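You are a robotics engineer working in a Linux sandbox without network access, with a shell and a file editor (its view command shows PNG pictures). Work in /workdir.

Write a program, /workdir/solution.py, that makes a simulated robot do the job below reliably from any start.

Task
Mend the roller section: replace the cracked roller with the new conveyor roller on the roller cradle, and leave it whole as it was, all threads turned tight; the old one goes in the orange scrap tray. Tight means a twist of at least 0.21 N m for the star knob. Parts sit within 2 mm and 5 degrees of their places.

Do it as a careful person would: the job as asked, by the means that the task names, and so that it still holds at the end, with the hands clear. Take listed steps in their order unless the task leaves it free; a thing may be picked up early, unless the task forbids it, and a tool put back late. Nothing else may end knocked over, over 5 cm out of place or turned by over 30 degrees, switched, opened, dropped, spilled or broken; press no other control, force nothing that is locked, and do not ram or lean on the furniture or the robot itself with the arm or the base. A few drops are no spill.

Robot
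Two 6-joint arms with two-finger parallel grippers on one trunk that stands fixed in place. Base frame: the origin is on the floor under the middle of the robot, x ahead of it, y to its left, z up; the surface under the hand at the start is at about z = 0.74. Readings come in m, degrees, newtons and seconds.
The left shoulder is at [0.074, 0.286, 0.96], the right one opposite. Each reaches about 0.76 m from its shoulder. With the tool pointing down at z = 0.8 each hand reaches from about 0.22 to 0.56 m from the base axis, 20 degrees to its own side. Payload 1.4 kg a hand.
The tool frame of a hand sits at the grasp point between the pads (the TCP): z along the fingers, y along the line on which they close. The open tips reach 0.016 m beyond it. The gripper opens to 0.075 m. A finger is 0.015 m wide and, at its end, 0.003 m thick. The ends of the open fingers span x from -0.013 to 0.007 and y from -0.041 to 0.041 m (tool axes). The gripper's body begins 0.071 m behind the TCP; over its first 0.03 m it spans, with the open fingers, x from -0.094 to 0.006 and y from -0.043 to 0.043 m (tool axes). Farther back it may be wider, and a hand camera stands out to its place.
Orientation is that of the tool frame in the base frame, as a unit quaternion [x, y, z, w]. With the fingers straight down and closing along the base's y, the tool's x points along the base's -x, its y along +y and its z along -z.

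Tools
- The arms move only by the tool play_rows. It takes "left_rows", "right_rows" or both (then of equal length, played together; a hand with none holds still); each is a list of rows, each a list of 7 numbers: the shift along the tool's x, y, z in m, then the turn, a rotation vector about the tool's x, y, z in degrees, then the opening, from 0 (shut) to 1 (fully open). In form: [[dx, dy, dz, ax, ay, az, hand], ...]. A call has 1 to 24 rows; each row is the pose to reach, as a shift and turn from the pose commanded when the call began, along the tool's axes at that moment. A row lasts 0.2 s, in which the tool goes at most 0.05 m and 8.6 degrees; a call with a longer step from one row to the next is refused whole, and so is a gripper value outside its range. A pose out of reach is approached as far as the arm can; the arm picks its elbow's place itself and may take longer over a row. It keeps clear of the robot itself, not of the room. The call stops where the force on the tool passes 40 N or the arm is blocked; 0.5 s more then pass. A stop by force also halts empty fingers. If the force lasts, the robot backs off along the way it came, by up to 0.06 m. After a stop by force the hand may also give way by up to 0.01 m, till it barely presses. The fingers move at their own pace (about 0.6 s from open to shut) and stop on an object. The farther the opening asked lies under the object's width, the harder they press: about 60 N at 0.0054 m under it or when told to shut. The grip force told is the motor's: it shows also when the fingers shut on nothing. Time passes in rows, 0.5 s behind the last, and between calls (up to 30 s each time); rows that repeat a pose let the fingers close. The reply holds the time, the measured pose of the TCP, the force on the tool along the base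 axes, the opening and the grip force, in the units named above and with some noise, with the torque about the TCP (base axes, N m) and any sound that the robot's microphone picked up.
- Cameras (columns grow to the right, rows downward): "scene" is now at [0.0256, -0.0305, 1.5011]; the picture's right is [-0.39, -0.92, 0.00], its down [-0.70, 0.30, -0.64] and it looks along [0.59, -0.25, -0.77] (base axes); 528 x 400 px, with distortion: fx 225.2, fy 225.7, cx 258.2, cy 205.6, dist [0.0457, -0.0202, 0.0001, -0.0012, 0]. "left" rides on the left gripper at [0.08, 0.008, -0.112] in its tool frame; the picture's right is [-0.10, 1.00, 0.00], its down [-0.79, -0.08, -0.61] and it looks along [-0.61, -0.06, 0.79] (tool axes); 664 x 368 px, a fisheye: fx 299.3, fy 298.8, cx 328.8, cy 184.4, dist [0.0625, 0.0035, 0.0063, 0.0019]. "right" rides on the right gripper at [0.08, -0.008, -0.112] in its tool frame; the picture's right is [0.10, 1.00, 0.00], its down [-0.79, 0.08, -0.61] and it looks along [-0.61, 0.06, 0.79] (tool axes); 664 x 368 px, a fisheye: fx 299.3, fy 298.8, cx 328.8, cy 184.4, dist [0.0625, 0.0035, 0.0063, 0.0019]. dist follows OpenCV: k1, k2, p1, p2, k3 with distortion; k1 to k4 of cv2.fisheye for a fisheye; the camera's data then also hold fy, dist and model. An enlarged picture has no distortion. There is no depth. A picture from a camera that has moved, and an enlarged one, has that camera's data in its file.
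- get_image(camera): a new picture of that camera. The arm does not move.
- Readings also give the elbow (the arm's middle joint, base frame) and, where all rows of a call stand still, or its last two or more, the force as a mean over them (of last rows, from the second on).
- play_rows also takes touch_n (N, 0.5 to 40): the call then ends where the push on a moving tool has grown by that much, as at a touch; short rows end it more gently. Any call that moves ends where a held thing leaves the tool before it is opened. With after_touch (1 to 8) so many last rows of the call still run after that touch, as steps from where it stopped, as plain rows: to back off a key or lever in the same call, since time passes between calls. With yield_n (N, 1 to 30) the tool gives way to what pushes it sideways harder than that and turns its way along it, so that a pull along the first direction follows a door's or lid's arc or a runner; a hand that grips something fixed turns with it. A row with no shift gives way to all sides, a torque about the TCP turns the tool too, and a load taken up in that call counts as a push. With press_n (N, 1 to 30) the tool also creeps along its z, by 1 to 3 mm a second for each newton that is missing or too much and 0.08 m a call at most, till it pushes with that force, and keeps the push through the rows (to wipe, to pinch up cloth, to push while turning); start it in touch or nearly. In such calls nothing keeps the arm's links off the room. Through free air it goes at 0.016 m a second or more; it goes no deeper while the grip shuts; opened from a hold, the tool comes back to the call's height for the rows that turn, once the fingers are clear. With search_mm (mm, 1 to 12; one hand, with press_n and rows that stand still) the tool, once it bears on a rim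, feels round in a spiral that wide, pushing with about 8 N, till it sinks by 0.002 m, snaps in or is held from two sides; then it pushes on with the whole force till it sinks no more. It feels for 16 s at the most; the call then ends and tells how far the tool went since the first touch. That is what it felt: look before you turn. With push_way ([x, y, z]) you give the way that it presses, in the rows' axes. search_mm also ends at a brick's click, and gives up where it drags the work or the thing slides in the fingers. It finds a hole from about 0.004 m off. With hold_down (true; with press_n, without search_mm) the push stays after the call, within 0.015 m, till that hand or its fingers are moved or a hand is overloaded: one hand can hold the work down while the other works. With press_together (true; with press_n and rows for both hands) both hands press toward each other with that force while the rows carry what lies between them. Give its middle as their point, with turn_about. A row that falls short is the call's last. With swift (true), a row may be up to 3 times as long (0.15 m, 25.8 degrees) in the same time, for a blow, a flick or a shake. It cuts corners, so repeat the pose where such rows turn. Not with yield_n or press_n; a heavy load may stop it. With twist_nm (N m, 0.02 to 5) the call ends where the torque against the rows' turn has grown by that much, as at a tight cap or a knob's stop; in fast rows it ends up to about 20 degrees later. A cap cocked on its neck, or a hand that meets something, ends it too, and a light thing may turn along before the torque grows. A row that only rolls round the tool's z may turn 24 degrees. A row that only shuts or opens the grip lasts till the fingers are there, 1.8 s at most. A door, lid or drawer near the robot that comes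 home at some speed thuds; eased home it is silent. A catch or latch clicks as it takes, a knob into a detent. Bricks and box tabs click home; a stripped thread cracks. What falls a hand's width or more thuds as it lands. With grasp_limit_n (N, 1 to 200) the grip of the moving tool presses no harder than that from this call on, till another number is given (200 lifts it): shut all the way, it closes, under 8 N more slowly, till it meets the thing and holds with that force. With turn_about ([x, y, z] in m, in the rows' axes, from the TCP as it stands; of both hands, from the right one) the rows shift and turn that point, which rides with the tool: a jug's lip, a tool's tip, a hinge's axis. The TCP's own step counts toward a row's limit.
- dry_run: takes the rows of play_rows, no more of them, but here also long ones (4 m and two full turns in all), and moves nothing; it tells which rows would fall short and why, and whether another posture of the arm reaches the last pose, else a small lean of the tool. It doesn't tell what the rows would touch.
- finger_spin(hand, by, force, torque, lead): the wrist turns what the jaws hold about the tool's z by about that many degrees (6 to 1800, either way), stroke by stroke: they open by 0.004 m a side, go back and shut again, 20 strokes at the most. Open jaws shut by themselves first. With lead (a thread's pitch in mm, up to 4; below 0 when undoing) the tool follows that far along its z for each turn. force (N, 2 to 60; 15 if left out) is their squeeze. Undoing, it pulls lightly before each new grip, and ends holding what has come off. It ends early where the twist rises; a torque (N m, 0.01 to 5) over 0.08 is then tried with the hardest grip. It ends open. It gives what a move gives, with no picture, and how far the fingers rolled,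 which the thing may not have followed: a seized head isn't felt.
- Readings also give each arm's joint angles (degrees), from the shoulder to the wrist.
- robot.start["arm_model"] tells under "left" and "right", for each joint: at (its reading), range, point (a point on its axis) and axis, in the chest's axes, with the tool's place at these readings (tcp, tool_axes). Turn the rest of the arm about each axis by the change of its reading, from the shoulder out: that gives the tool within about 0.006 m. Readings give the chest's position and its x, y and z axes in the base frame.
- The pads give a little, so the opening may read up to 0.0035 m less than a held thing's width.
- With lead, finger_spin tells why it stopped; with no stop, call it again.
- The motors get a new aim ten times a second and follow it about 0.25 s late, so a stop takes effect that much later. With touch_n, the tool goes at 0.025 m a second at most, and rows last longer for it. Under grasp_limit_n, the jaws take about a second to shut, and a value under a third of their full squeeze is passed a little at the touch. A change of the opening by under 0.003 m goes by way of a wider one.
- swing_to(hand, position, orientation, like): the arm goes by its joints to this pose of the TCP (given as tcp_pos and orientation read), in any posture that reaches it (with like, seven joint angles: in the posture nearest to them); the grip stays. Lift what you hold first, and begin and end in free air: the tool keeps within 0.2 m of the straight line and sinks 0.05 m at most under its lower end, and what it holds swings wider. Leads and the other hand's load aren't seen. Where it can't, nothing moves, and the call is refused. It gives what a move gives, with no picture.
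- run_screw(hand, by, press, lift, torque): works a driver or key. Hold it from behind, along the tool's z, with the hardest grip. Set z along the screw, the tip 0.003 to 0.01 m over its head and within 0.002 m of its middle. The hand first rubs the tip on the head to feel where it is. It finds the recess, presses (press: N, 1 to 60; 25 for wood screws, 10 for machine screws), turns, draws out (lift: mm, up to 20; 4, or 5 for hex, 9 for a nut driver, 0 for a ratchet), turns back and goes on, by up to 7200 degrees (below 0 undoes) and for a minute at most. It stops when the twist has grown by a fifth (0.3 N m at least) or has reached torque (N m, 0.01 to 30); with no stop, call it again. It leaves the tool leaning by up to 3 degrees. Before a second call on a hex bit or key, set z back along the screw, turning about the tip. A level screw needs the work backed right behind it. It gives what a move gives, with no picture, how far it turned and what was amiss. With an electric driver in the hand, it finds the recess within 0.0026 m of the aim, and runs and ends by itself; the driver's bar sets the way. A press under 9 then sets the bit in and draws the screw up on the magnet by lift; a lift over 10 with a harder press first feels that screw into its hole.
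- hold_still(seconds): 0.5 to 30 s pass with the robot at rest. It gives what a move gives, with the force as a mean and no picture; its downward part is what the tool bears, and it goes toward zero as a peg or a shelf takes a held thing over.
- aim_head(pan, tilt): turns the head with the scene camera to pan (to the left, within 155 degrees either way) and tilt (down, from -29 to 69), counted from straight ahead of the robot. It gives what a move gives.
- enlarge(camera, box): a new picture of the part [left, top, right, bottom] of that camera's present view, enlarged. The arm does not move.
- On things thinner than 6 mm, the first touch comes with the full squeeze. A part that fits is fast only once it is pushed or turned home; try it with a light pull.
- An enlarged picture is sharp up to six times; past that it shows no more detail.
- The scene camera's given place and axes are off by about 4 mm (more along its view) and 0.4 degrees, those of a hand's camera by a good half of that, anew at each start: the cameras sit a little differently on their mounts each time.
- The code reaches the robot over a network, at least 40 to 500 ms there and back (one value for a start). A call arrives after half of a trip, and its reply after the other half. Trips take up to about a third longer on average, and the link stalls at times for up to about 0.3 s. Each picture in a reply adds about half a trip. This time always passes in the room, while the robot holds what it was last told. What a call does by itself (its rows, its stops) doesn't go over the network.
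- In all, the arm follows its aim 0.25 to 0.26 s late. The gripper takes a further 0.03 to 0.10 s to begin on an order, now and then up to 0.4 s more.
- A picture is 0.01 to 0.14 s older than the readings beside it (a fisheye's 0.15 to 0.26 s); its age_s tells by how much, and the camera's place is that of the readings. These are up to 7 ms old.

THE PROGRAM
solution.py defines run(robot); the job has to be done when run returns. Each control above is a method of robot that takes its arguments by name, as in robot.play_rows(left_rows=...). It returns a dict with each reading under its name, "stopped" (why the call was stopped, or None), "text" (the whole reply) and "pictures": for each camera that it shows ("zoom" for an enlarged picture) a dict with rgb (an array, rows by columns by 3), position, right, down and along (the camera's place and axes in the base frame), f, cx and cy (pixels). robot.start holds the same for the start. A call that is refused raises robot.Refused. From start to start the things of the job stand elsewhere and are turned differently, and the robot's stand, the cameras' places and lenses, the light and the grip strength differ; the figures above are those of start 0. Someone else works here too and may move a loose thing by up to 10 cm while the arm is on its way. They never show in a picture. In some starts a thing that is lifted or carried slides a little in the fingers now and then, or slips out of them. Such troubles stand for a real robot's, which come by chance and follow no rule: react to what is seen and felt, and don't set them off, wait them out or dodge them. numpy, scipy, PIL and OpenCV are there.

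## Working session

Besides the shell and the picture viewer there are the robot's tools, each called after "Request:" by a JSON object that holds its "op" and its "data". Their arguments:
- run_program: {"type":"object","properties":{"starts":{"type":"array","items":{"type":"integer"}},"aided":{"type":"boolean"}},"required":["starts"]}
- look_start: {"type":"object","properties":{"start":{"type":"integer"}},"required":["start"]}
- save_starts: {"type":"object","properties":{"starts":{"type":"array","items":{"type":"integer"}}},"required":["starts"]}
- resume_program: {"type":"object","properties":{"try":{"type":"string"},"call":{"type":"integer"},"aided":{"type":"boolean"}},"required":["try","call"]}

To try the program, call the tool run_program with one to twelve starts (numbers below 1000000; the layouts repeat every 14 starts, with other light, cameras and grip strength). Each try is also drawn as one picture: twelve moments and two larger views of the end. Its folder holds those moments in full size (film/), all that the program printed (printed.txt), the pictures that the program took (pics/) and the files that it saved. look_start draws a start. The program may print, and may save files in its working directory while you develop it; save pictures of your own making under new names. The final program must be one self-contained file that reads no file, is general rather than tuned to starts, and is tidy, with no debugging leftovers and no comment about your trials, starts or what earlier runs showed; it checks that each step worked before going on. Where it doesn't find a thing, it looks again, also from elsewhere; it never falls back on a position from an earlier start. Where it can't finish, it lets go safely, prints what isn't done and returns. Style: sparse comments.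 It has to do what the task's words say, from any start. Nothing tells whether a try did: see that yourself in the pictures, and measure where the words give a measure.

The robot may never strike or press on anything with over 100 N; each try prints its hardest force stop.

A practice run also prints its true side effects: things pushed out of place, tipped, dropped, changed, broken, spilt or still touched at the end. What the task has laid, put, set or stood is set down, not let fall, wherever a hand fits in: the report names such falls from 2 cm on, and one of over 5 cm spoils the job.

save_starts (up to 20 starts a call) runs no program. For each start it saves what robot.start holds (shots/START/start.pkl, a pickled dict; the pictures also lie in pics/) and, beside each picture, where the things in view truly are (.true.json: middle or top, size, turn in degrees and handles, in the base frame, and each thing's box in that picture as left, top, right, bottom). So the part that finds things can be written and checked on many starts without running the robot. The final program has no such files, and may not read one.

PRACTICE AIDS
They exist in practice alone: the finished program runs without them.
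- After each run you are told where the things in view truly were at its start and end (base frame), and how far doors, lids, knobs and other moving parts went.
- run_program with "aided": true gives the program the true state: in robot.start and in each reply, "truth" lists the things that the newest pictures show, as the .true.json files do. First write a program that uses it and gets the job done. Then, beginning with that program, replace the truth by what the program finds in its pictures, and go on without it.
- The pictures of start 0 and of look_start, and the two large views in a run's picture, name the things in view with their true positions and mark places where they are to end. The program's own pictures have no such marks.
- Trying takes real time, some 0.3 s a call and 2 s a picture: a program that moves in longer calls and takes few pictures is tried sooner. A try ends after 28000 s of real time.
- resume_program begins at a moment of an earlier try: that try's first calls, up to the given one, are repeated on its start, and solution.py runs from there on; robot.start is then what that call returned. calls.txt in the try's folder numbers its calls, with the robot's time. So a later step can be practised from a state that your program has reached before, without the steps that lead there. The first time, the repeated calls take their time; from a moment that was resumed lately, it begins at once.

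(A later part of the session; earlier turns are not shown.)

Request:
{"op": "run_program", "data": {"starts": [1], "aided": true}}

```text
start 1: the program ran to its end; ended at 63 s after 67 calls; force stops 0; side effects: none; picture: runs/005_start1/film.png
truly, at the start (base frame, m): conveyor roller middle [0.515, -0.023, 0.785], turned -90.0 degrees; conveyor roller middle [0.515, -0.074, 0.785], turned -90.0 degrees; conveyor roller middle [0.515, -0.125, 0.785], turned -90.0 degrees; conveyor roller middle [0.662, -0.376, 0.752], turned -171.0 degrees; conveyor roller middle [0.515, -0.226, 0.785], turned -90.0 degrees; conveyor roller middle [0.515, -0.277, 0.785], turned -90.0 degrees; guide rail middle [0.455, -0.15, 0.8], turned -90.0 degrees; guide rail middle [0.575, -0.15, 0.8], turned -90.0 degrees; star knob middle [0.455, -0.15, 0.82], turned -90.0 degrees; star knob middle [0.575, -0.15, 0.82], turned -90.0 degrees; cracked roller middle [0.515, -0.175, 0.785], turned -90.0 degrees; orange scrap tray top [0.515, 0.16, 0.744], turned -90.0 degrees; bearing box middle [0.24, 0.01, 0.757], turned -95.0 degrees; photo eye box middle [0.28, -0.41, 0.755], turned -98.0 degrees; scrap tray middle [0.515, 0.16, 0.757], turned -90.0 degrees; roller cradle middle [0.515, -0.45, 0.749], turned -90.0 degrees
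truly, at the end (base frame, m): conveyor roller middle [0.515, -0.023, 0.785], turned -90.0 degrees; conveyor roller middle [0.515, -0.074, 0.785], turned -90.0 degrees; conveyor roller middle [0.515, -0.125, 0.785], turned -90.0 degrees; conveyor roller middle [0.662, -0.376, 0.752], turned -171.0 degrees; conveyor roller middle [0.515, -0.226, 0.785], turned -90.0 degrees; conveyor roller middle [0.515, -0.277, 0.785], turned -90.0 degrees; guide rail middle [0.455, -0.15, 0.8], turned -90.0 degrees; guide rail middle [0.575, -0.15, 0.8], turned -90.0 degrees; star knob middle [0.455, -0.15, 0.82], turned -90.0 degrees; cracked roller middle [0.515, -0.175, 0.785], turned -90.0 degrees; orange scrap tray top [0.515, 0.16, 0.744], turned -90.0 degrees; bearing box middle [0.24, 0.01, 0.757], turned -95.0 degrees; roller cradle middle [0.515, -0.45, 0.749], turned -90.0 degrees; photo eye box middle [0.28, -0.41, 0.755], turned -98.0 degrees; scrap tray middle [0.515, 0.16, 0.757], turned -90.0 degrees; leaflet middle [0.799, -0.046, 0.873], turned -97.0 degrees
ce: [0.2, 0.2, -0.1]
left_mean force: [-0.29, -0.1, 0.05]
left_moment: [0.0, 0.04, 0.03]
left_opening: 0.0751
left_grip_force: 0.1
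left_joint angles: [-23.2, -3.6, 0.0, 103.1, 80.4, 90.4, -23.3]
left_elbow: [0.0625, 0.3025, 1.2242]
right_tcp_pos: [0.4549, -0.1473, 0.8605]
right_orientation: [0.0, 1.0, 0.004, 0.002]
right_ft_force: [-0.5, 0.6, 0.1]
right_mean force: [0.55, 0.37, -0.13]
right_moment: [0.01, 0.01, 0.0]
right_opening: 0.0337
right_grip_force: 0.0
right_joint angles: [19.1, 47.3, 0.0, 65.1, 67.3, 89.6, 19.0]
right_elbow: [0.2625, -0.2296, 1.1395]
right joints allow a turn about the tool's z of: [100.0, -140.0]
chest position: [-0.0, -0.0002, 0.96]
chest axes: [[1.0, 0.0, 0.0], [0.0, 1.0, 0.0], [0.0, 0.0, 1.0]]
head pan, tilt: [-10.4, 57.2]
t: 60.2
left_tcp_pos: [0.25, 0.4019, 1.002]
left_orientation: [0.001, 1.0, 0.003, -0.001]
left_ft_force: [0.0, 0.0, 0.2]
left_mean force: [-0.16, -0.06, -0.08]
left_moment: [0.01, 0.01, 0.01]
left_opening: 0.0751
left_grip_force: 0.1
left_joint angles: [-23.2, -3.6, 0.0, 103.1, 80.4, 90.4, -23.3]
left_elbow: [0.0625, 0.3025, 1.2242]
right_tcp_pos: [0.4549, -0.1477, 0.8605]
right_orientation: [0.0, 1.0, 0.004, 0.001]
right_ft_force: [-0.2, -0.3, 0.9]
right_mean force: [-0.62, -0.02, -0.12]
right_moment: [0.03, 0.0, 0.01]
right_opening: 0.0191
right_grip_force: 0.0
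right_joint angles: [19.0, 47.3, 0.0, 65.1, 67.3, 89.6, 19.0]
right_elbow: [0.2625, -0.2296, 1.1395]
right joints allow a turn about the tool's z of: [100.0, -140.0]
chest position: [-0.0, -0.0002, 0.96]
chest axes: [[1.0, 0.0, 0.0], [0.0, 1.0, 0.0], [0.0, 0.0, 1.0]]
head pan, tilt: [-10.4, 57.2]
t: 62.5
left_tcp_pos: [0.25, 0.4019, 1.002]
left_orientation: [0.001, 1.0, 0.003, -0.001]
left_ft_force: [-0.2, -0.2, -0.1]
left_mean force: [-0.02, 0.09, -0.1]
left_moment: [0.01, -0.02, 0.0]
left_opening: 0.0751
left_grip_force: 0.1
left_joint angles: [-23.2, -3.6, 0.0, 103.1, 80.4, 90.4, -23.3]
left_elbow: [0.0625, 0.3025, 1.2242]
right_tcp_pos: [0.4552, -0.1476, 0.8605]
right_orientation: [0.0, 1.0, 0.004, 0.001]
right_ft_force: [-1.2, 0.5, 0.0]
right_mean force: [-0.56, -0.03, -0.07]
right_moment: [-0.01, -0.02, -0.03]
right_opening: 0.0
right_grip_force: 39.9
right_joint angles: [19.0, 47.3, 0.0, 65.1, 67.3, 89.6, 19.0]
right_elbow: [0.2625, -0.2296, 1.1395]
right joints allow a turn about the tool's z of: [100.0, -140.0]
chest position: [-0.0, -0.0002, 0.96]
chest axes: [[1.0, 0.0, 0.0], [0.0, 1.0, 0.0], [0.0, 0.0, 1.0]]
head pan, tilt: [-10.4, 57.2]
```

```bash
cd /workdir; ls runs/005_start1 runs/005_start1/pics | head -30; grep '^go' runs/005_start1/printed.txt; cat > mont.py <<'E'
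import cv2,sys,numpy as np,glob
def mont(ims,cols,out,size=None,labels=None):
    size=size or ims[0].shape[1::-1]
    R=[]
    for i,im in enumerate(ims):
        s=min(size[0]/im.shape[1],size[1]/im.shape[0]); im=cv2.resize(im,None,fx=s,fy=s,interpolation=cv2.INTER_AREA if s<1 else cv2.INTER_CUBIC)
        c=np.zeros((size[1],size[0],3),np.uint8); c[:im.shape[0],:im.shape[1]]=im[:size[1],:size[0]]
        if labels: cv2.putText(c,str(labels[i]),(4,16),0,0.5,(0,255,255),1)
        R.append(c)
    while len(R)%cols: R.append(R[0]*0)
    cv2.imwrite(out,np.vstack([np.hstack(R[i:i+cols]) for i in range(0,len(R),cols)]))
if __name__=='__main__':
    fs=sys.argv[3:]
    w,h=map(int,sys.argv[2].split('x'))
    mont([cv2.imread(f) for f in fs],int(sys.argv[1]),'/workdir/pics/a.png',(w,h),[f.split('/')[-1] for f in fs])
E
python3 mont.py 3 664x368 $(ls runs/005_start1/pics/*_right.png | sed -n 2,16p)
```

```text
runs/005_start1:
calls.txt
film
film.png
log.pkl
pics
printed.txt
solution.py

runs/005_start1/pics:
000_left.json
000_left.png
000_right.json
000_right.png
000_scene.json
000_scene.png
002_scene.json
002_scene.png
003_zoom.json
003_zoom.png
006_right.json
006_right.png
010_right.json
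010_right.png
013_right.json
013_right.png
017_right.json
017_right.png
020_right.json
020_right.png
go left err mm [-1.   1.4  2.1] deg [ 0.4584  0.1146 -0.2292] F [-2.4, -0.1, -1.6] [0.04, -0.02, -0.04] None
go right err mm [ 3.  -1.5  1.7] deg [ 0.3438 -0.2292  0.    ] F [-1.9, -0.8, 0.4] [0.01, -0.02, 0.01] None
go right err mm [-0.5  0.3 -1.3] deg [-0.2292  0.4584  0.    ] F [-0.7, -0.5, -1.2] [0.04, 0.02, 0.04] None
go right err mm [-2.4  5.1  0.2] deg [ 0.2292 -0.573  -0.2292] F [3.0, -0.2, 0.5] [0.02, 0.01, 0.01] None
go right err mm [-0.5 -1.2 -0.9] deg [ 0.     -0.1146  0.2292] F [-0.1, -0.2, 0.6] [0.01, 0.02, -0.02] None
go right err mm [-1.1 -0.9  0.7] deg [-0.1146  0.3438  0.3438] F [1.5, 0.3, 0.2] [-0.02, 0.02, 0.0] None
go right err mm [-0.6 -1.8  0.2] deg [-0.1146  0.3438  0.    ] F [-0.7, -0.2, -0.5] [0.0, 0.0, 0.02] None
go right err mm [ 1.5 -1.8 -1.7] deg [-0.3023 -0.1996 -0.8161] F [-1.9, -1.3, -0.6] [0.02, -0.03, -0.03] None
go right err mm [ 0.3 -1.3 -2.3] deg [-0.1699  0.1916  0.1285] F [-0.7, 0.7, -0.8] [0.03, -0.03, -0.02] None
go right err mm [-0.2  2.9  1.2] deg [-0.0573  0.0992  0.1006] F [0.5, 0.8, -0.9] [0.0, -0.02, -0.01] None
go right err mm [-0.4  0.4  0. ] deg [ 0.2139 -0.1412  0.1581] F [2.3, 2.0, -0.3] [-0.01, 0.01, 0.02] None
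go right err mm [-0.6 -0.9 -0.6] deg [-0.1621  0.     -0.1621] F [1.1, 0.1, -0.6] [-0.03, 0.01, 0.01] None
go right err mm [ 0.8 -0.3  0.7] deg [ 0.1621 -0.      0.1621] F [0.4, -0.7, -0.4] [-0.02, 0.02, 0.0] None
go right err mm [ 1.7  0.4 -2. ] deg [ 0.081  -0.2429  0.081 ] F [-1.4, -0.4, 0.6] [-0.03, -0.01, -0.02] None
go right err mm [ 0.3  0.5 -0.8] deg [ 0.081  -0.081   0.1621] F [0.9, -0.5, -1.0] [-0.02, 0.0, -0.02] None
go right err mm [-2.9 -2.3  5.6] deg [0.062  0.1497 0.0282] F [-3.5, -1.7, -0.5] [0.0, 0.01, 0.02] None
go right err mm [-0.3 -1.4  0.5] deg [-0.2995  0.1241 -0.0776] F [-1.5, -0.3, 0.3] [0.02, -0.02, 0.01] None
go right err mm [ 0.   5.2 -3.4] deg [0.     0.3438 0.3438] F [-1.8, -0.9, 0.3] [0.0, 0.01, 0.04] None
go right err mm [-0.5  0.   0.2] deg [ 0.     -0.2292 -0.2292] F [0.8, 2.4, 0.6] [0.01, 0.03, 0.04] None
go right err mm [ 2.  -1.5 -0.1] deg [ 0.2117 -0.0877  0.2273] F [1.9, 1.3, 1.2] [-0.01, 0.01, 0.03] None
go right err mm [-0.3 -0.4 -0.1] deg [ 0.0877  0.2117 -0.0282] F [1.7, -0.6, -0.3] [-0.01, -0.02, 0.05] None
go right err mm [-0.8  0.5 -1. ] deg [-0.3087 -0.1897 -0.0219] F [0.9, -0.3, -0.1] [0.04, 0.0, 0.06] None
go right err mm [-1.5 -0.7 -0.4] deg [ 0.0595  0.2493 -0.3448] F [1.3, 1.0, -0.1] [0.01, -0.02, 0.02] None
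go right err mm [1.3 0.3 4.9] deg [ 0.116  -0.3965 -0.0219] F [-2.0, -1.9, -0.7] [0.01, -0.04, 0.05] None
go right err mm [ 0.5 -0.5  0.1] deg [ 0.2635 -0.2211 -0.0956] F [1.0, 0.1, 0.3] [0.0, -0.01, 0.0] None
go right err mm [ 0.6  1.1 -4.6] deg [-0.4914  0.4157  0.1462] F [2.5, 0.6, -0.5] [-0.04, 0.03, -0.01] None
go right err mm [ 0.6 -1.  -0.2] deg [ 0.2455 -0.0359 -0.073 ] F [2.0, 1.0, -0.4] [0.0, 0.05, -0.02] None
go right err mm [0.1 3.3 2.9] deg [ 0.2656 -0.2816 -0.186 ] F [-2.9, -0.4, -0.2] [-0.03, -0.01, -0.02] None
go right err mm [-0.3 -0.1  0.8] deg [-0.0597 -0.1487  0.3384] F [3.4, 1.6, 0.8] [0.02, 0.03, 0.0] None
go right err mm [ 1.2 -2.6 -0.2] deg [-0.3438  0.4584  0.    ] F [0.9, 0.7, -0.4] [0.01, 0.0, 0.02] None
go right err mm [-1.3 -0.8 -0.2] deg [-0.2292  0.1146  0.    ] F [2.6, 0.2, -0.3] [0.01, -0.01, -0.01] None
go right err mm [ 0.3 -1.1 -0.5] deg [ 0.0942 -0.2442 -0.2384] F [1.6, -0.5, -0.3] [0.0, -0.04, -0.02] None
go right err mm [-0.6  0.5  0.5] deg [ 0.02   -0.13    0.2284] F [0.3, 0.0, 0.1] [0.01, -0.03, -0.01] None
go right err mm [0.  2.3 1.7] deg [ 0.4584 -0.1146  0.1146] F [-3.9, -1.7, -0.7] [0.01, -0.01, -0.03] None
```

View /workdir/pics/a.png

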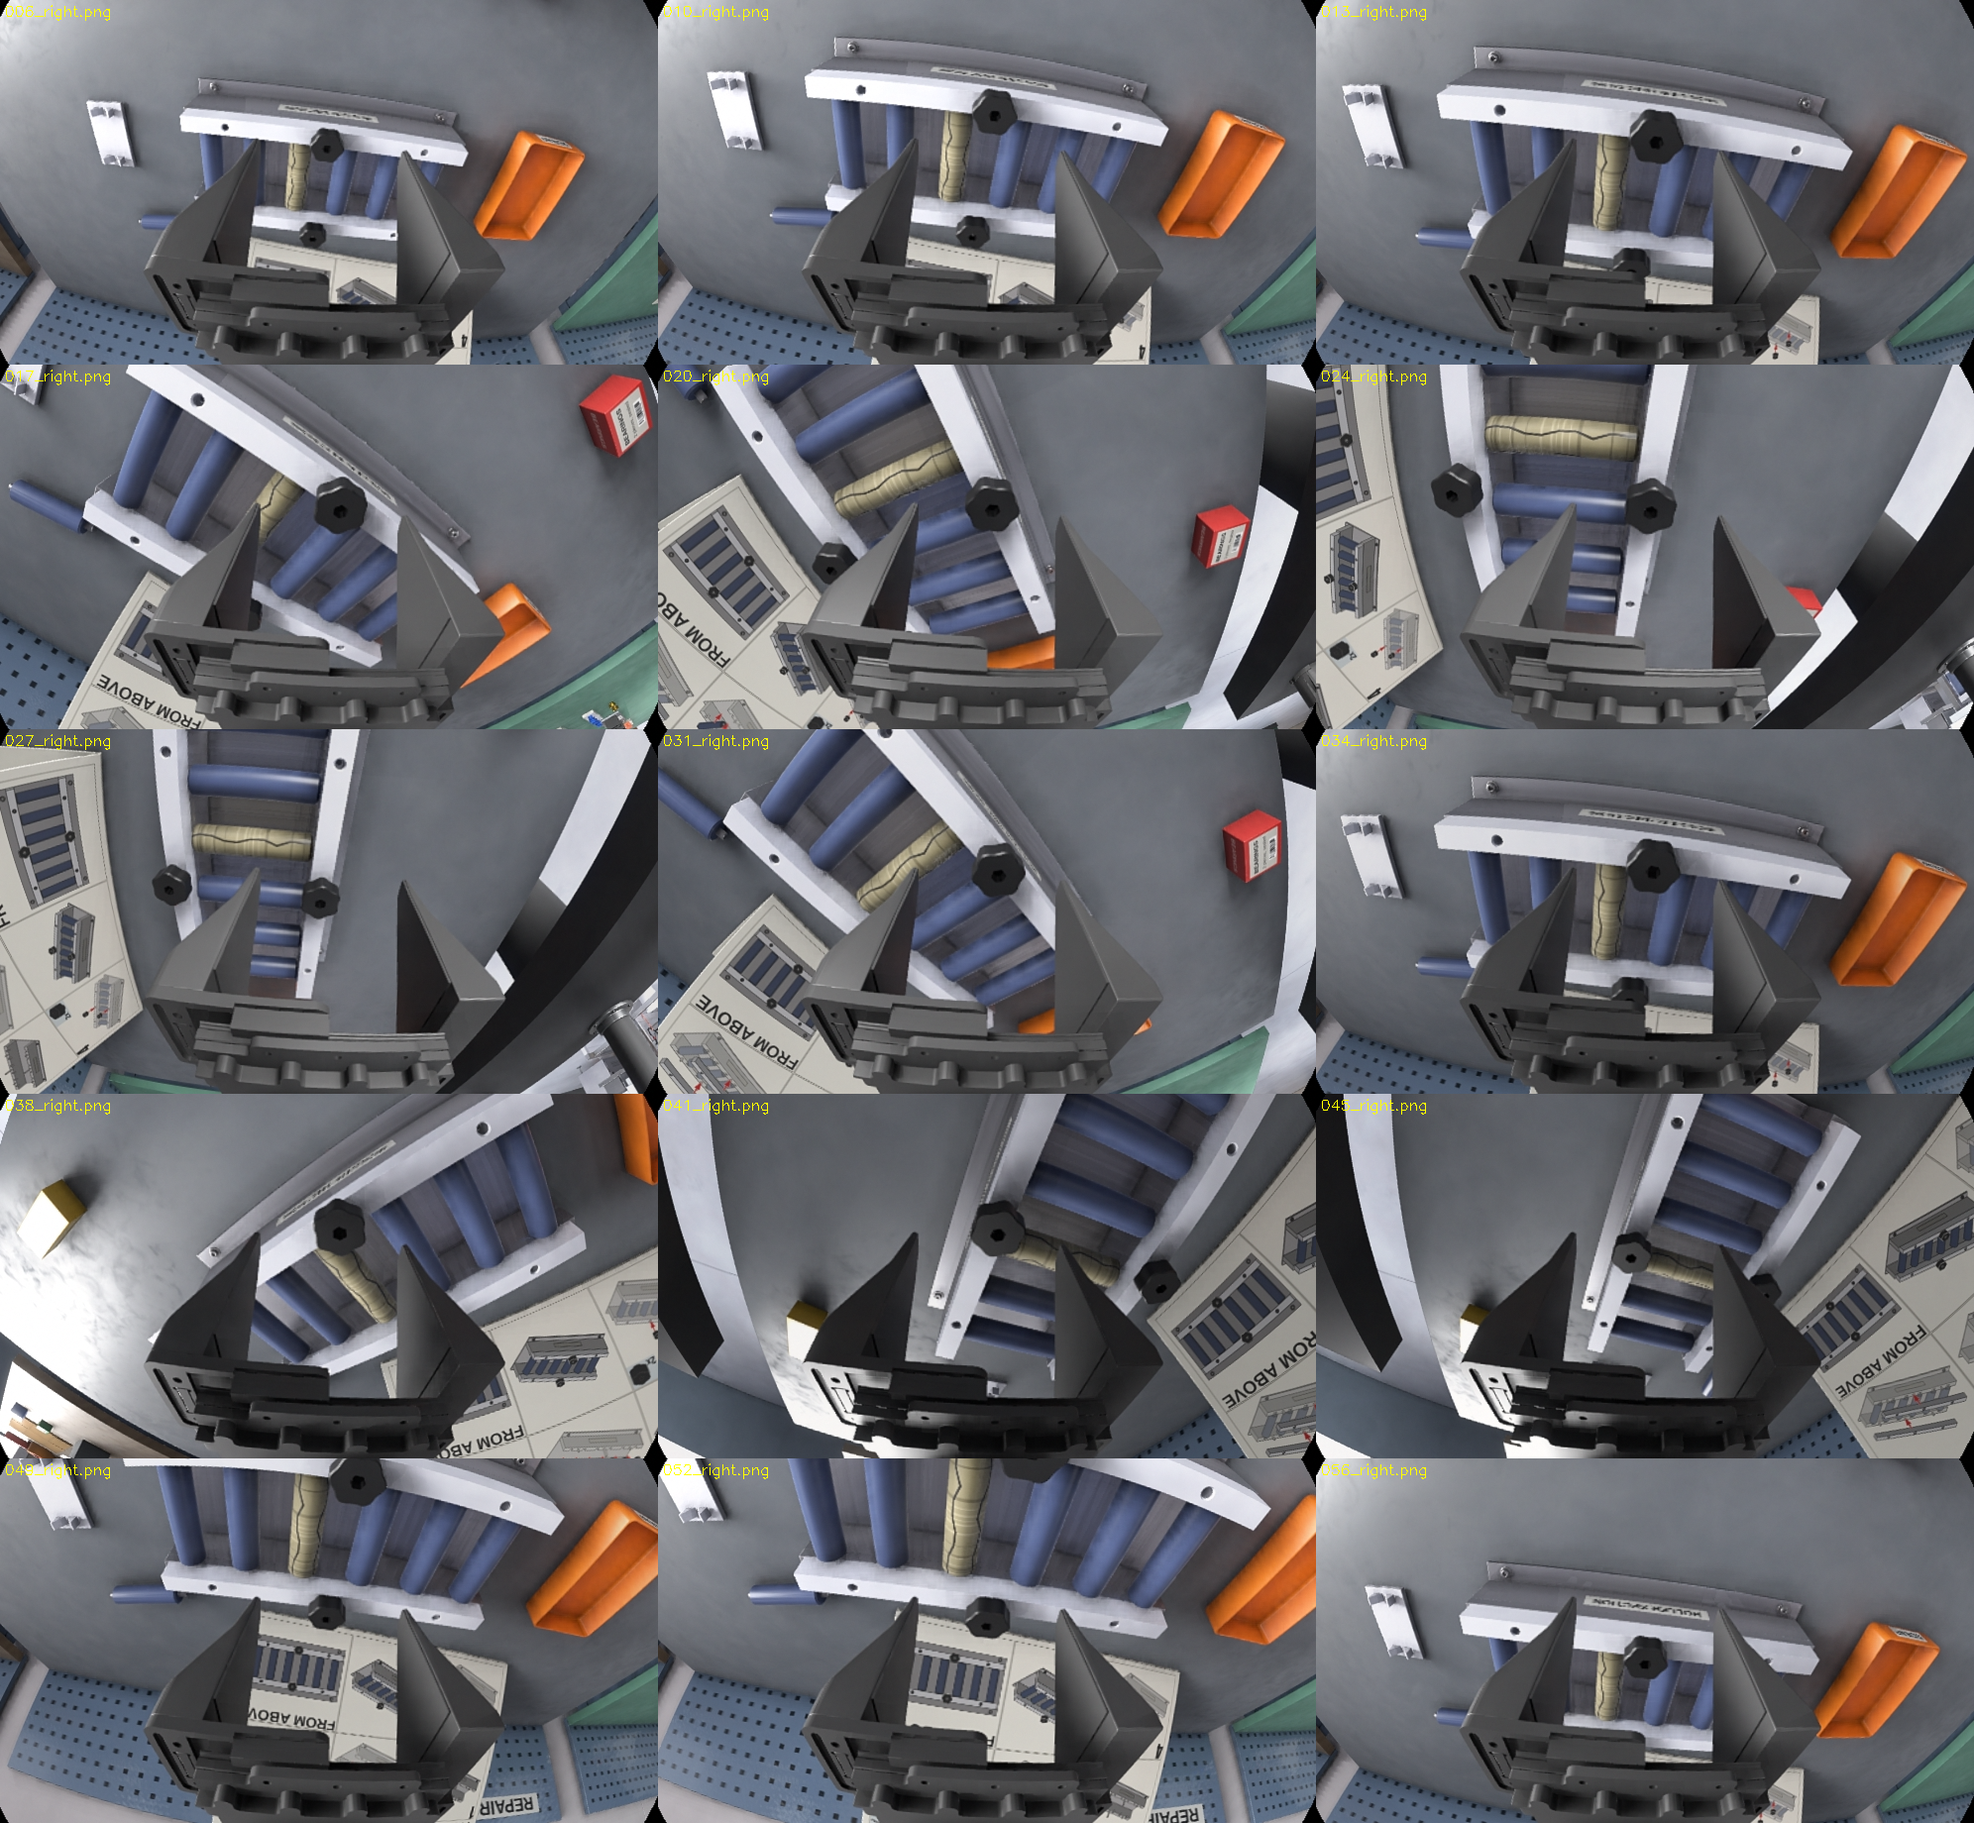

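```bash
cd /workdir; python3 mont.py 3 664x480 $(ls runs/005_start1/pics/*_zoom.png); python3 -c "
import cv2,glob,json
for f in sorted(glob.glob('runs/005_start1/pics/*zoom.png')): print(cv2.imread(f).shape, open(f[:-3]+'json').read())"
```

```text
(399, 528, 3) {"position": [0.0233, -0.0127, 1.4919], "right": [-0.1811, -0.9835, 0.0], "down": [-0.8265, 0.1522, -0.542], "along": [0.533, -0.0982, -0.8404], "f": 1397.2, "cx": 156.9, "cy": 280.2, "age_s": 0.041}
(664, 664, 3) {"position": [0.376, -0.1556, 0.9738], "right": [-0.0983, 0.9951, 0.0074], "down": [0.7851, 0.073, 0.615], "along": [0.6115, 0.0663, -0.7885], "f": 758.3, "cx": 328.1, "cy": 286.1, "age_s": 0.227}
(664, 664, 3) {"position": [0.3759, -0.1559, 0.9726], "right": [-0.0981, 0.9951, 0.008], "down": [0.785, 0.0724, 0.6153], "along": [0.6117, 0.0666, -0.7883], "f": 758.3, "cx": 328.1, "cy": 286.1, "age_s": 0.257}
(664, 664, 3) {"position": [0.3757, -0.1559, 0.9724], "right": [-0.098, 0.9951, 0.0078], "down": [0.7856, 0.0725, 0.6145], "along": [0.611, 0.0664, -0.7889], "f": 758.3, "cx": 328.1, "cy": 286.1, "age_s": 0.253}
(664, 664, 3) {"position": [0.3757, -0.1562, 0.9724], "right": [-0.0974, 0.9952, 0.0077], "down": [0.786, 0.0722, 0.614], "along": [0.6105, 0.0659, -0.7893], "f": 758.3, "cx": 328.1, "cy": 286.1, "age_s": 0.24}
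(664, 664, 3) {"position": [0.3758, -0.1564, 0.9724], "right": [-0.0969, 0.9952, 0.0077], "down": [0.786, 0.0718, 0.614], "along": [0.6106, 0.0656, -0.7893], "f": 758.3, "cx": 328.1, "cy": 286.1, "age_s": 0.24}
```

View /workdir/pics/a.png

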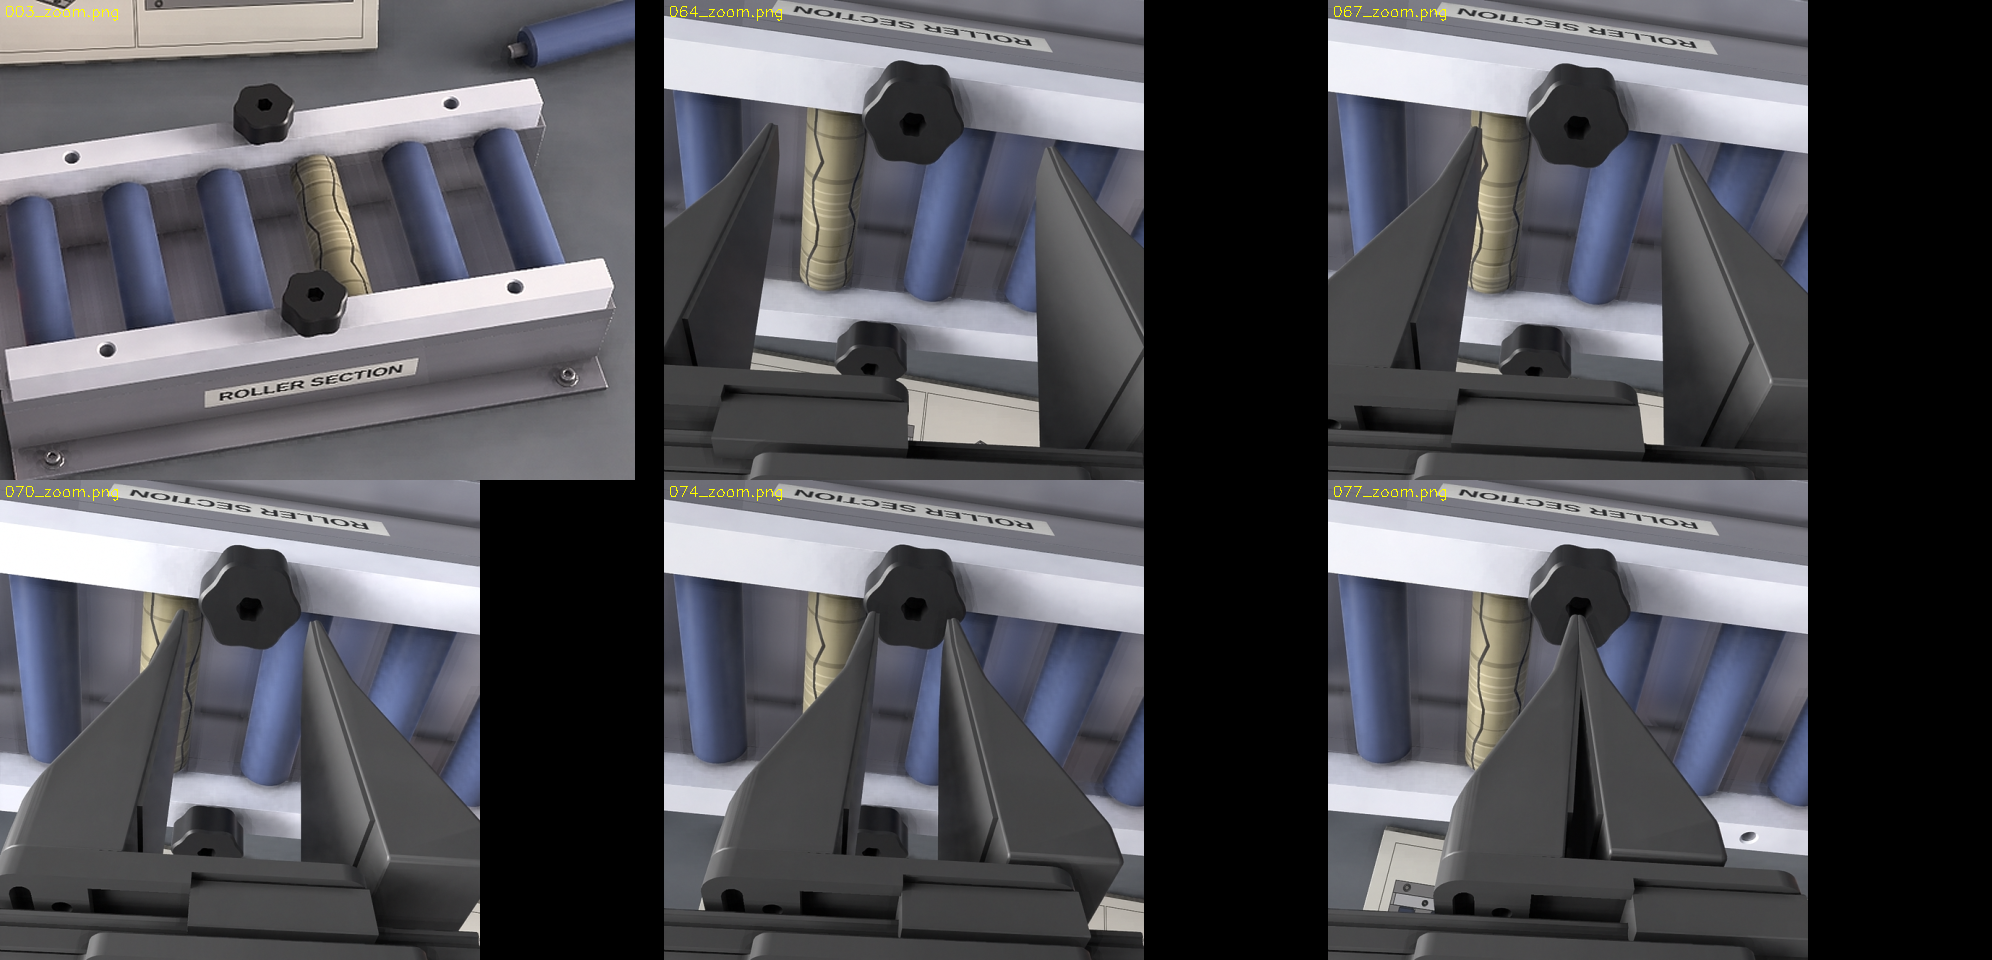

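```bash
cd /workdir; cat > tools.py <<'E'
import pickle, numpy as np, cv2
from mont import mont
np.set_printoptions(precision=4,suppress=True,linewidth=200)
def load(run):
    import glob
    p=glob.glob(f'/workdir/runs/{run}*/log.pkl')[0]
    out=[]
    with open(p,'rb') as f:
        while True:
            try: out.append(pickle.load(f))
            except EOFError: break
    return out
E
cat > v0.py <<'E'
import numpy as np, cv2
from scipy.spatial.transform import Rotation as Rot
def rot(v): return Rot.from_rotvec(v).as_matrix()
def frame(p=(0,0,0),R=np.eye(3)):
    T=np.eye(4); T[:3,:3]=R; T[:3,3]=p; return T
def apply(T,P): return np.asarray(P)@T[:3,:3].T+T[:3,3]
inv=np.linalg.inv
class View:
    def __init__(s,pic):
        s.rgb=pic['rgb']; s.h,s.w=s.rgb.shape[:2]
        s.f=np.array([pic['f'],pic.get('fy',pic['f'])]); s.c=np.array([pic['cx'],pic['cy']])
        s.model=pic.get('model'); s.k=pic.get('dist')
        s.T=frame(pic['position'],Rot.from_matrix(np.array([pic['right'],pic['down'],pic['along']]).T).as_matrix())
    def pix(s,C):
        C=np.asarray(C,float)
        if s.model=='fisheye':
            r=np.hypot(C[...,0],C[...,1])+1e-12; t=np.arctan2(r,C[...,2]); t2=t*t; k=s.k
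            u=C[...,:2]*(t*(1+t2*(k[0]+t2*(k[1]+t2*(k[2]+t2*k[3]))))/r)[...,None]
        else:
            u=C[...,:2]/np.maximum(C[...,2:],1e-3)
            if s.model:
                k=s.k; x,y=u[...,0],u[...,1]; r2=np.minimum(x*x+y*y,3); g=1+r2*(k[0]+r2*(k[1]+r2*k[4]))
                u=np.stack([x*g+2*k[2]*x*y+k[3]*(r2+2*x*x),y*g+k[2]*(r2+2*y*y)+2*k[3]*x*y],-1)
        return u*s.f+s.c
    def project(s,P,T=None): return s.pix(apply(inv(s.T if T is None else T),P))
E
python3 -c "
from tools import *; from v0 import *
L=load('005')
ims=[]
def box(c,h):
    P=[]
    for a in range(3):
        for s1 in(-1,1):
            for s2 in(-1,1):
                t=np.linspace(-1,1,200 if a==1 else 15); q=np.zeros((len(t),3)); q[:,a]=t; q[:,(a+1)%3]=s1; q[:,(a+2)%3]=s2; P.append(q*h+c)
    return np.vstack(P)
P=np.vstack([box(np.array([x,-.15,.8]),np.array([.009,.15,.01])) for x in(.455,.575)])
for k,kw,r in L[1:]:
    for n,p in r.get('pictures',{}).items():
        v=View(p); im=v.rgb[:,:,::-1].copy()
        for u in v.project(P):
            if abs(u).max()<2000: cv2.circle(im,tuple(int(round(a)) for a in u),0,(0,0,255),-1)
        ims.append(im)
        if len(ims)==3: print(r.keys())
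mont(ims[1:13],3,'pics/a.png',(664,400))
"
```

```text
dict_keys(['stopped', 'text', 'taken', 'truth', 'pictures'])
```

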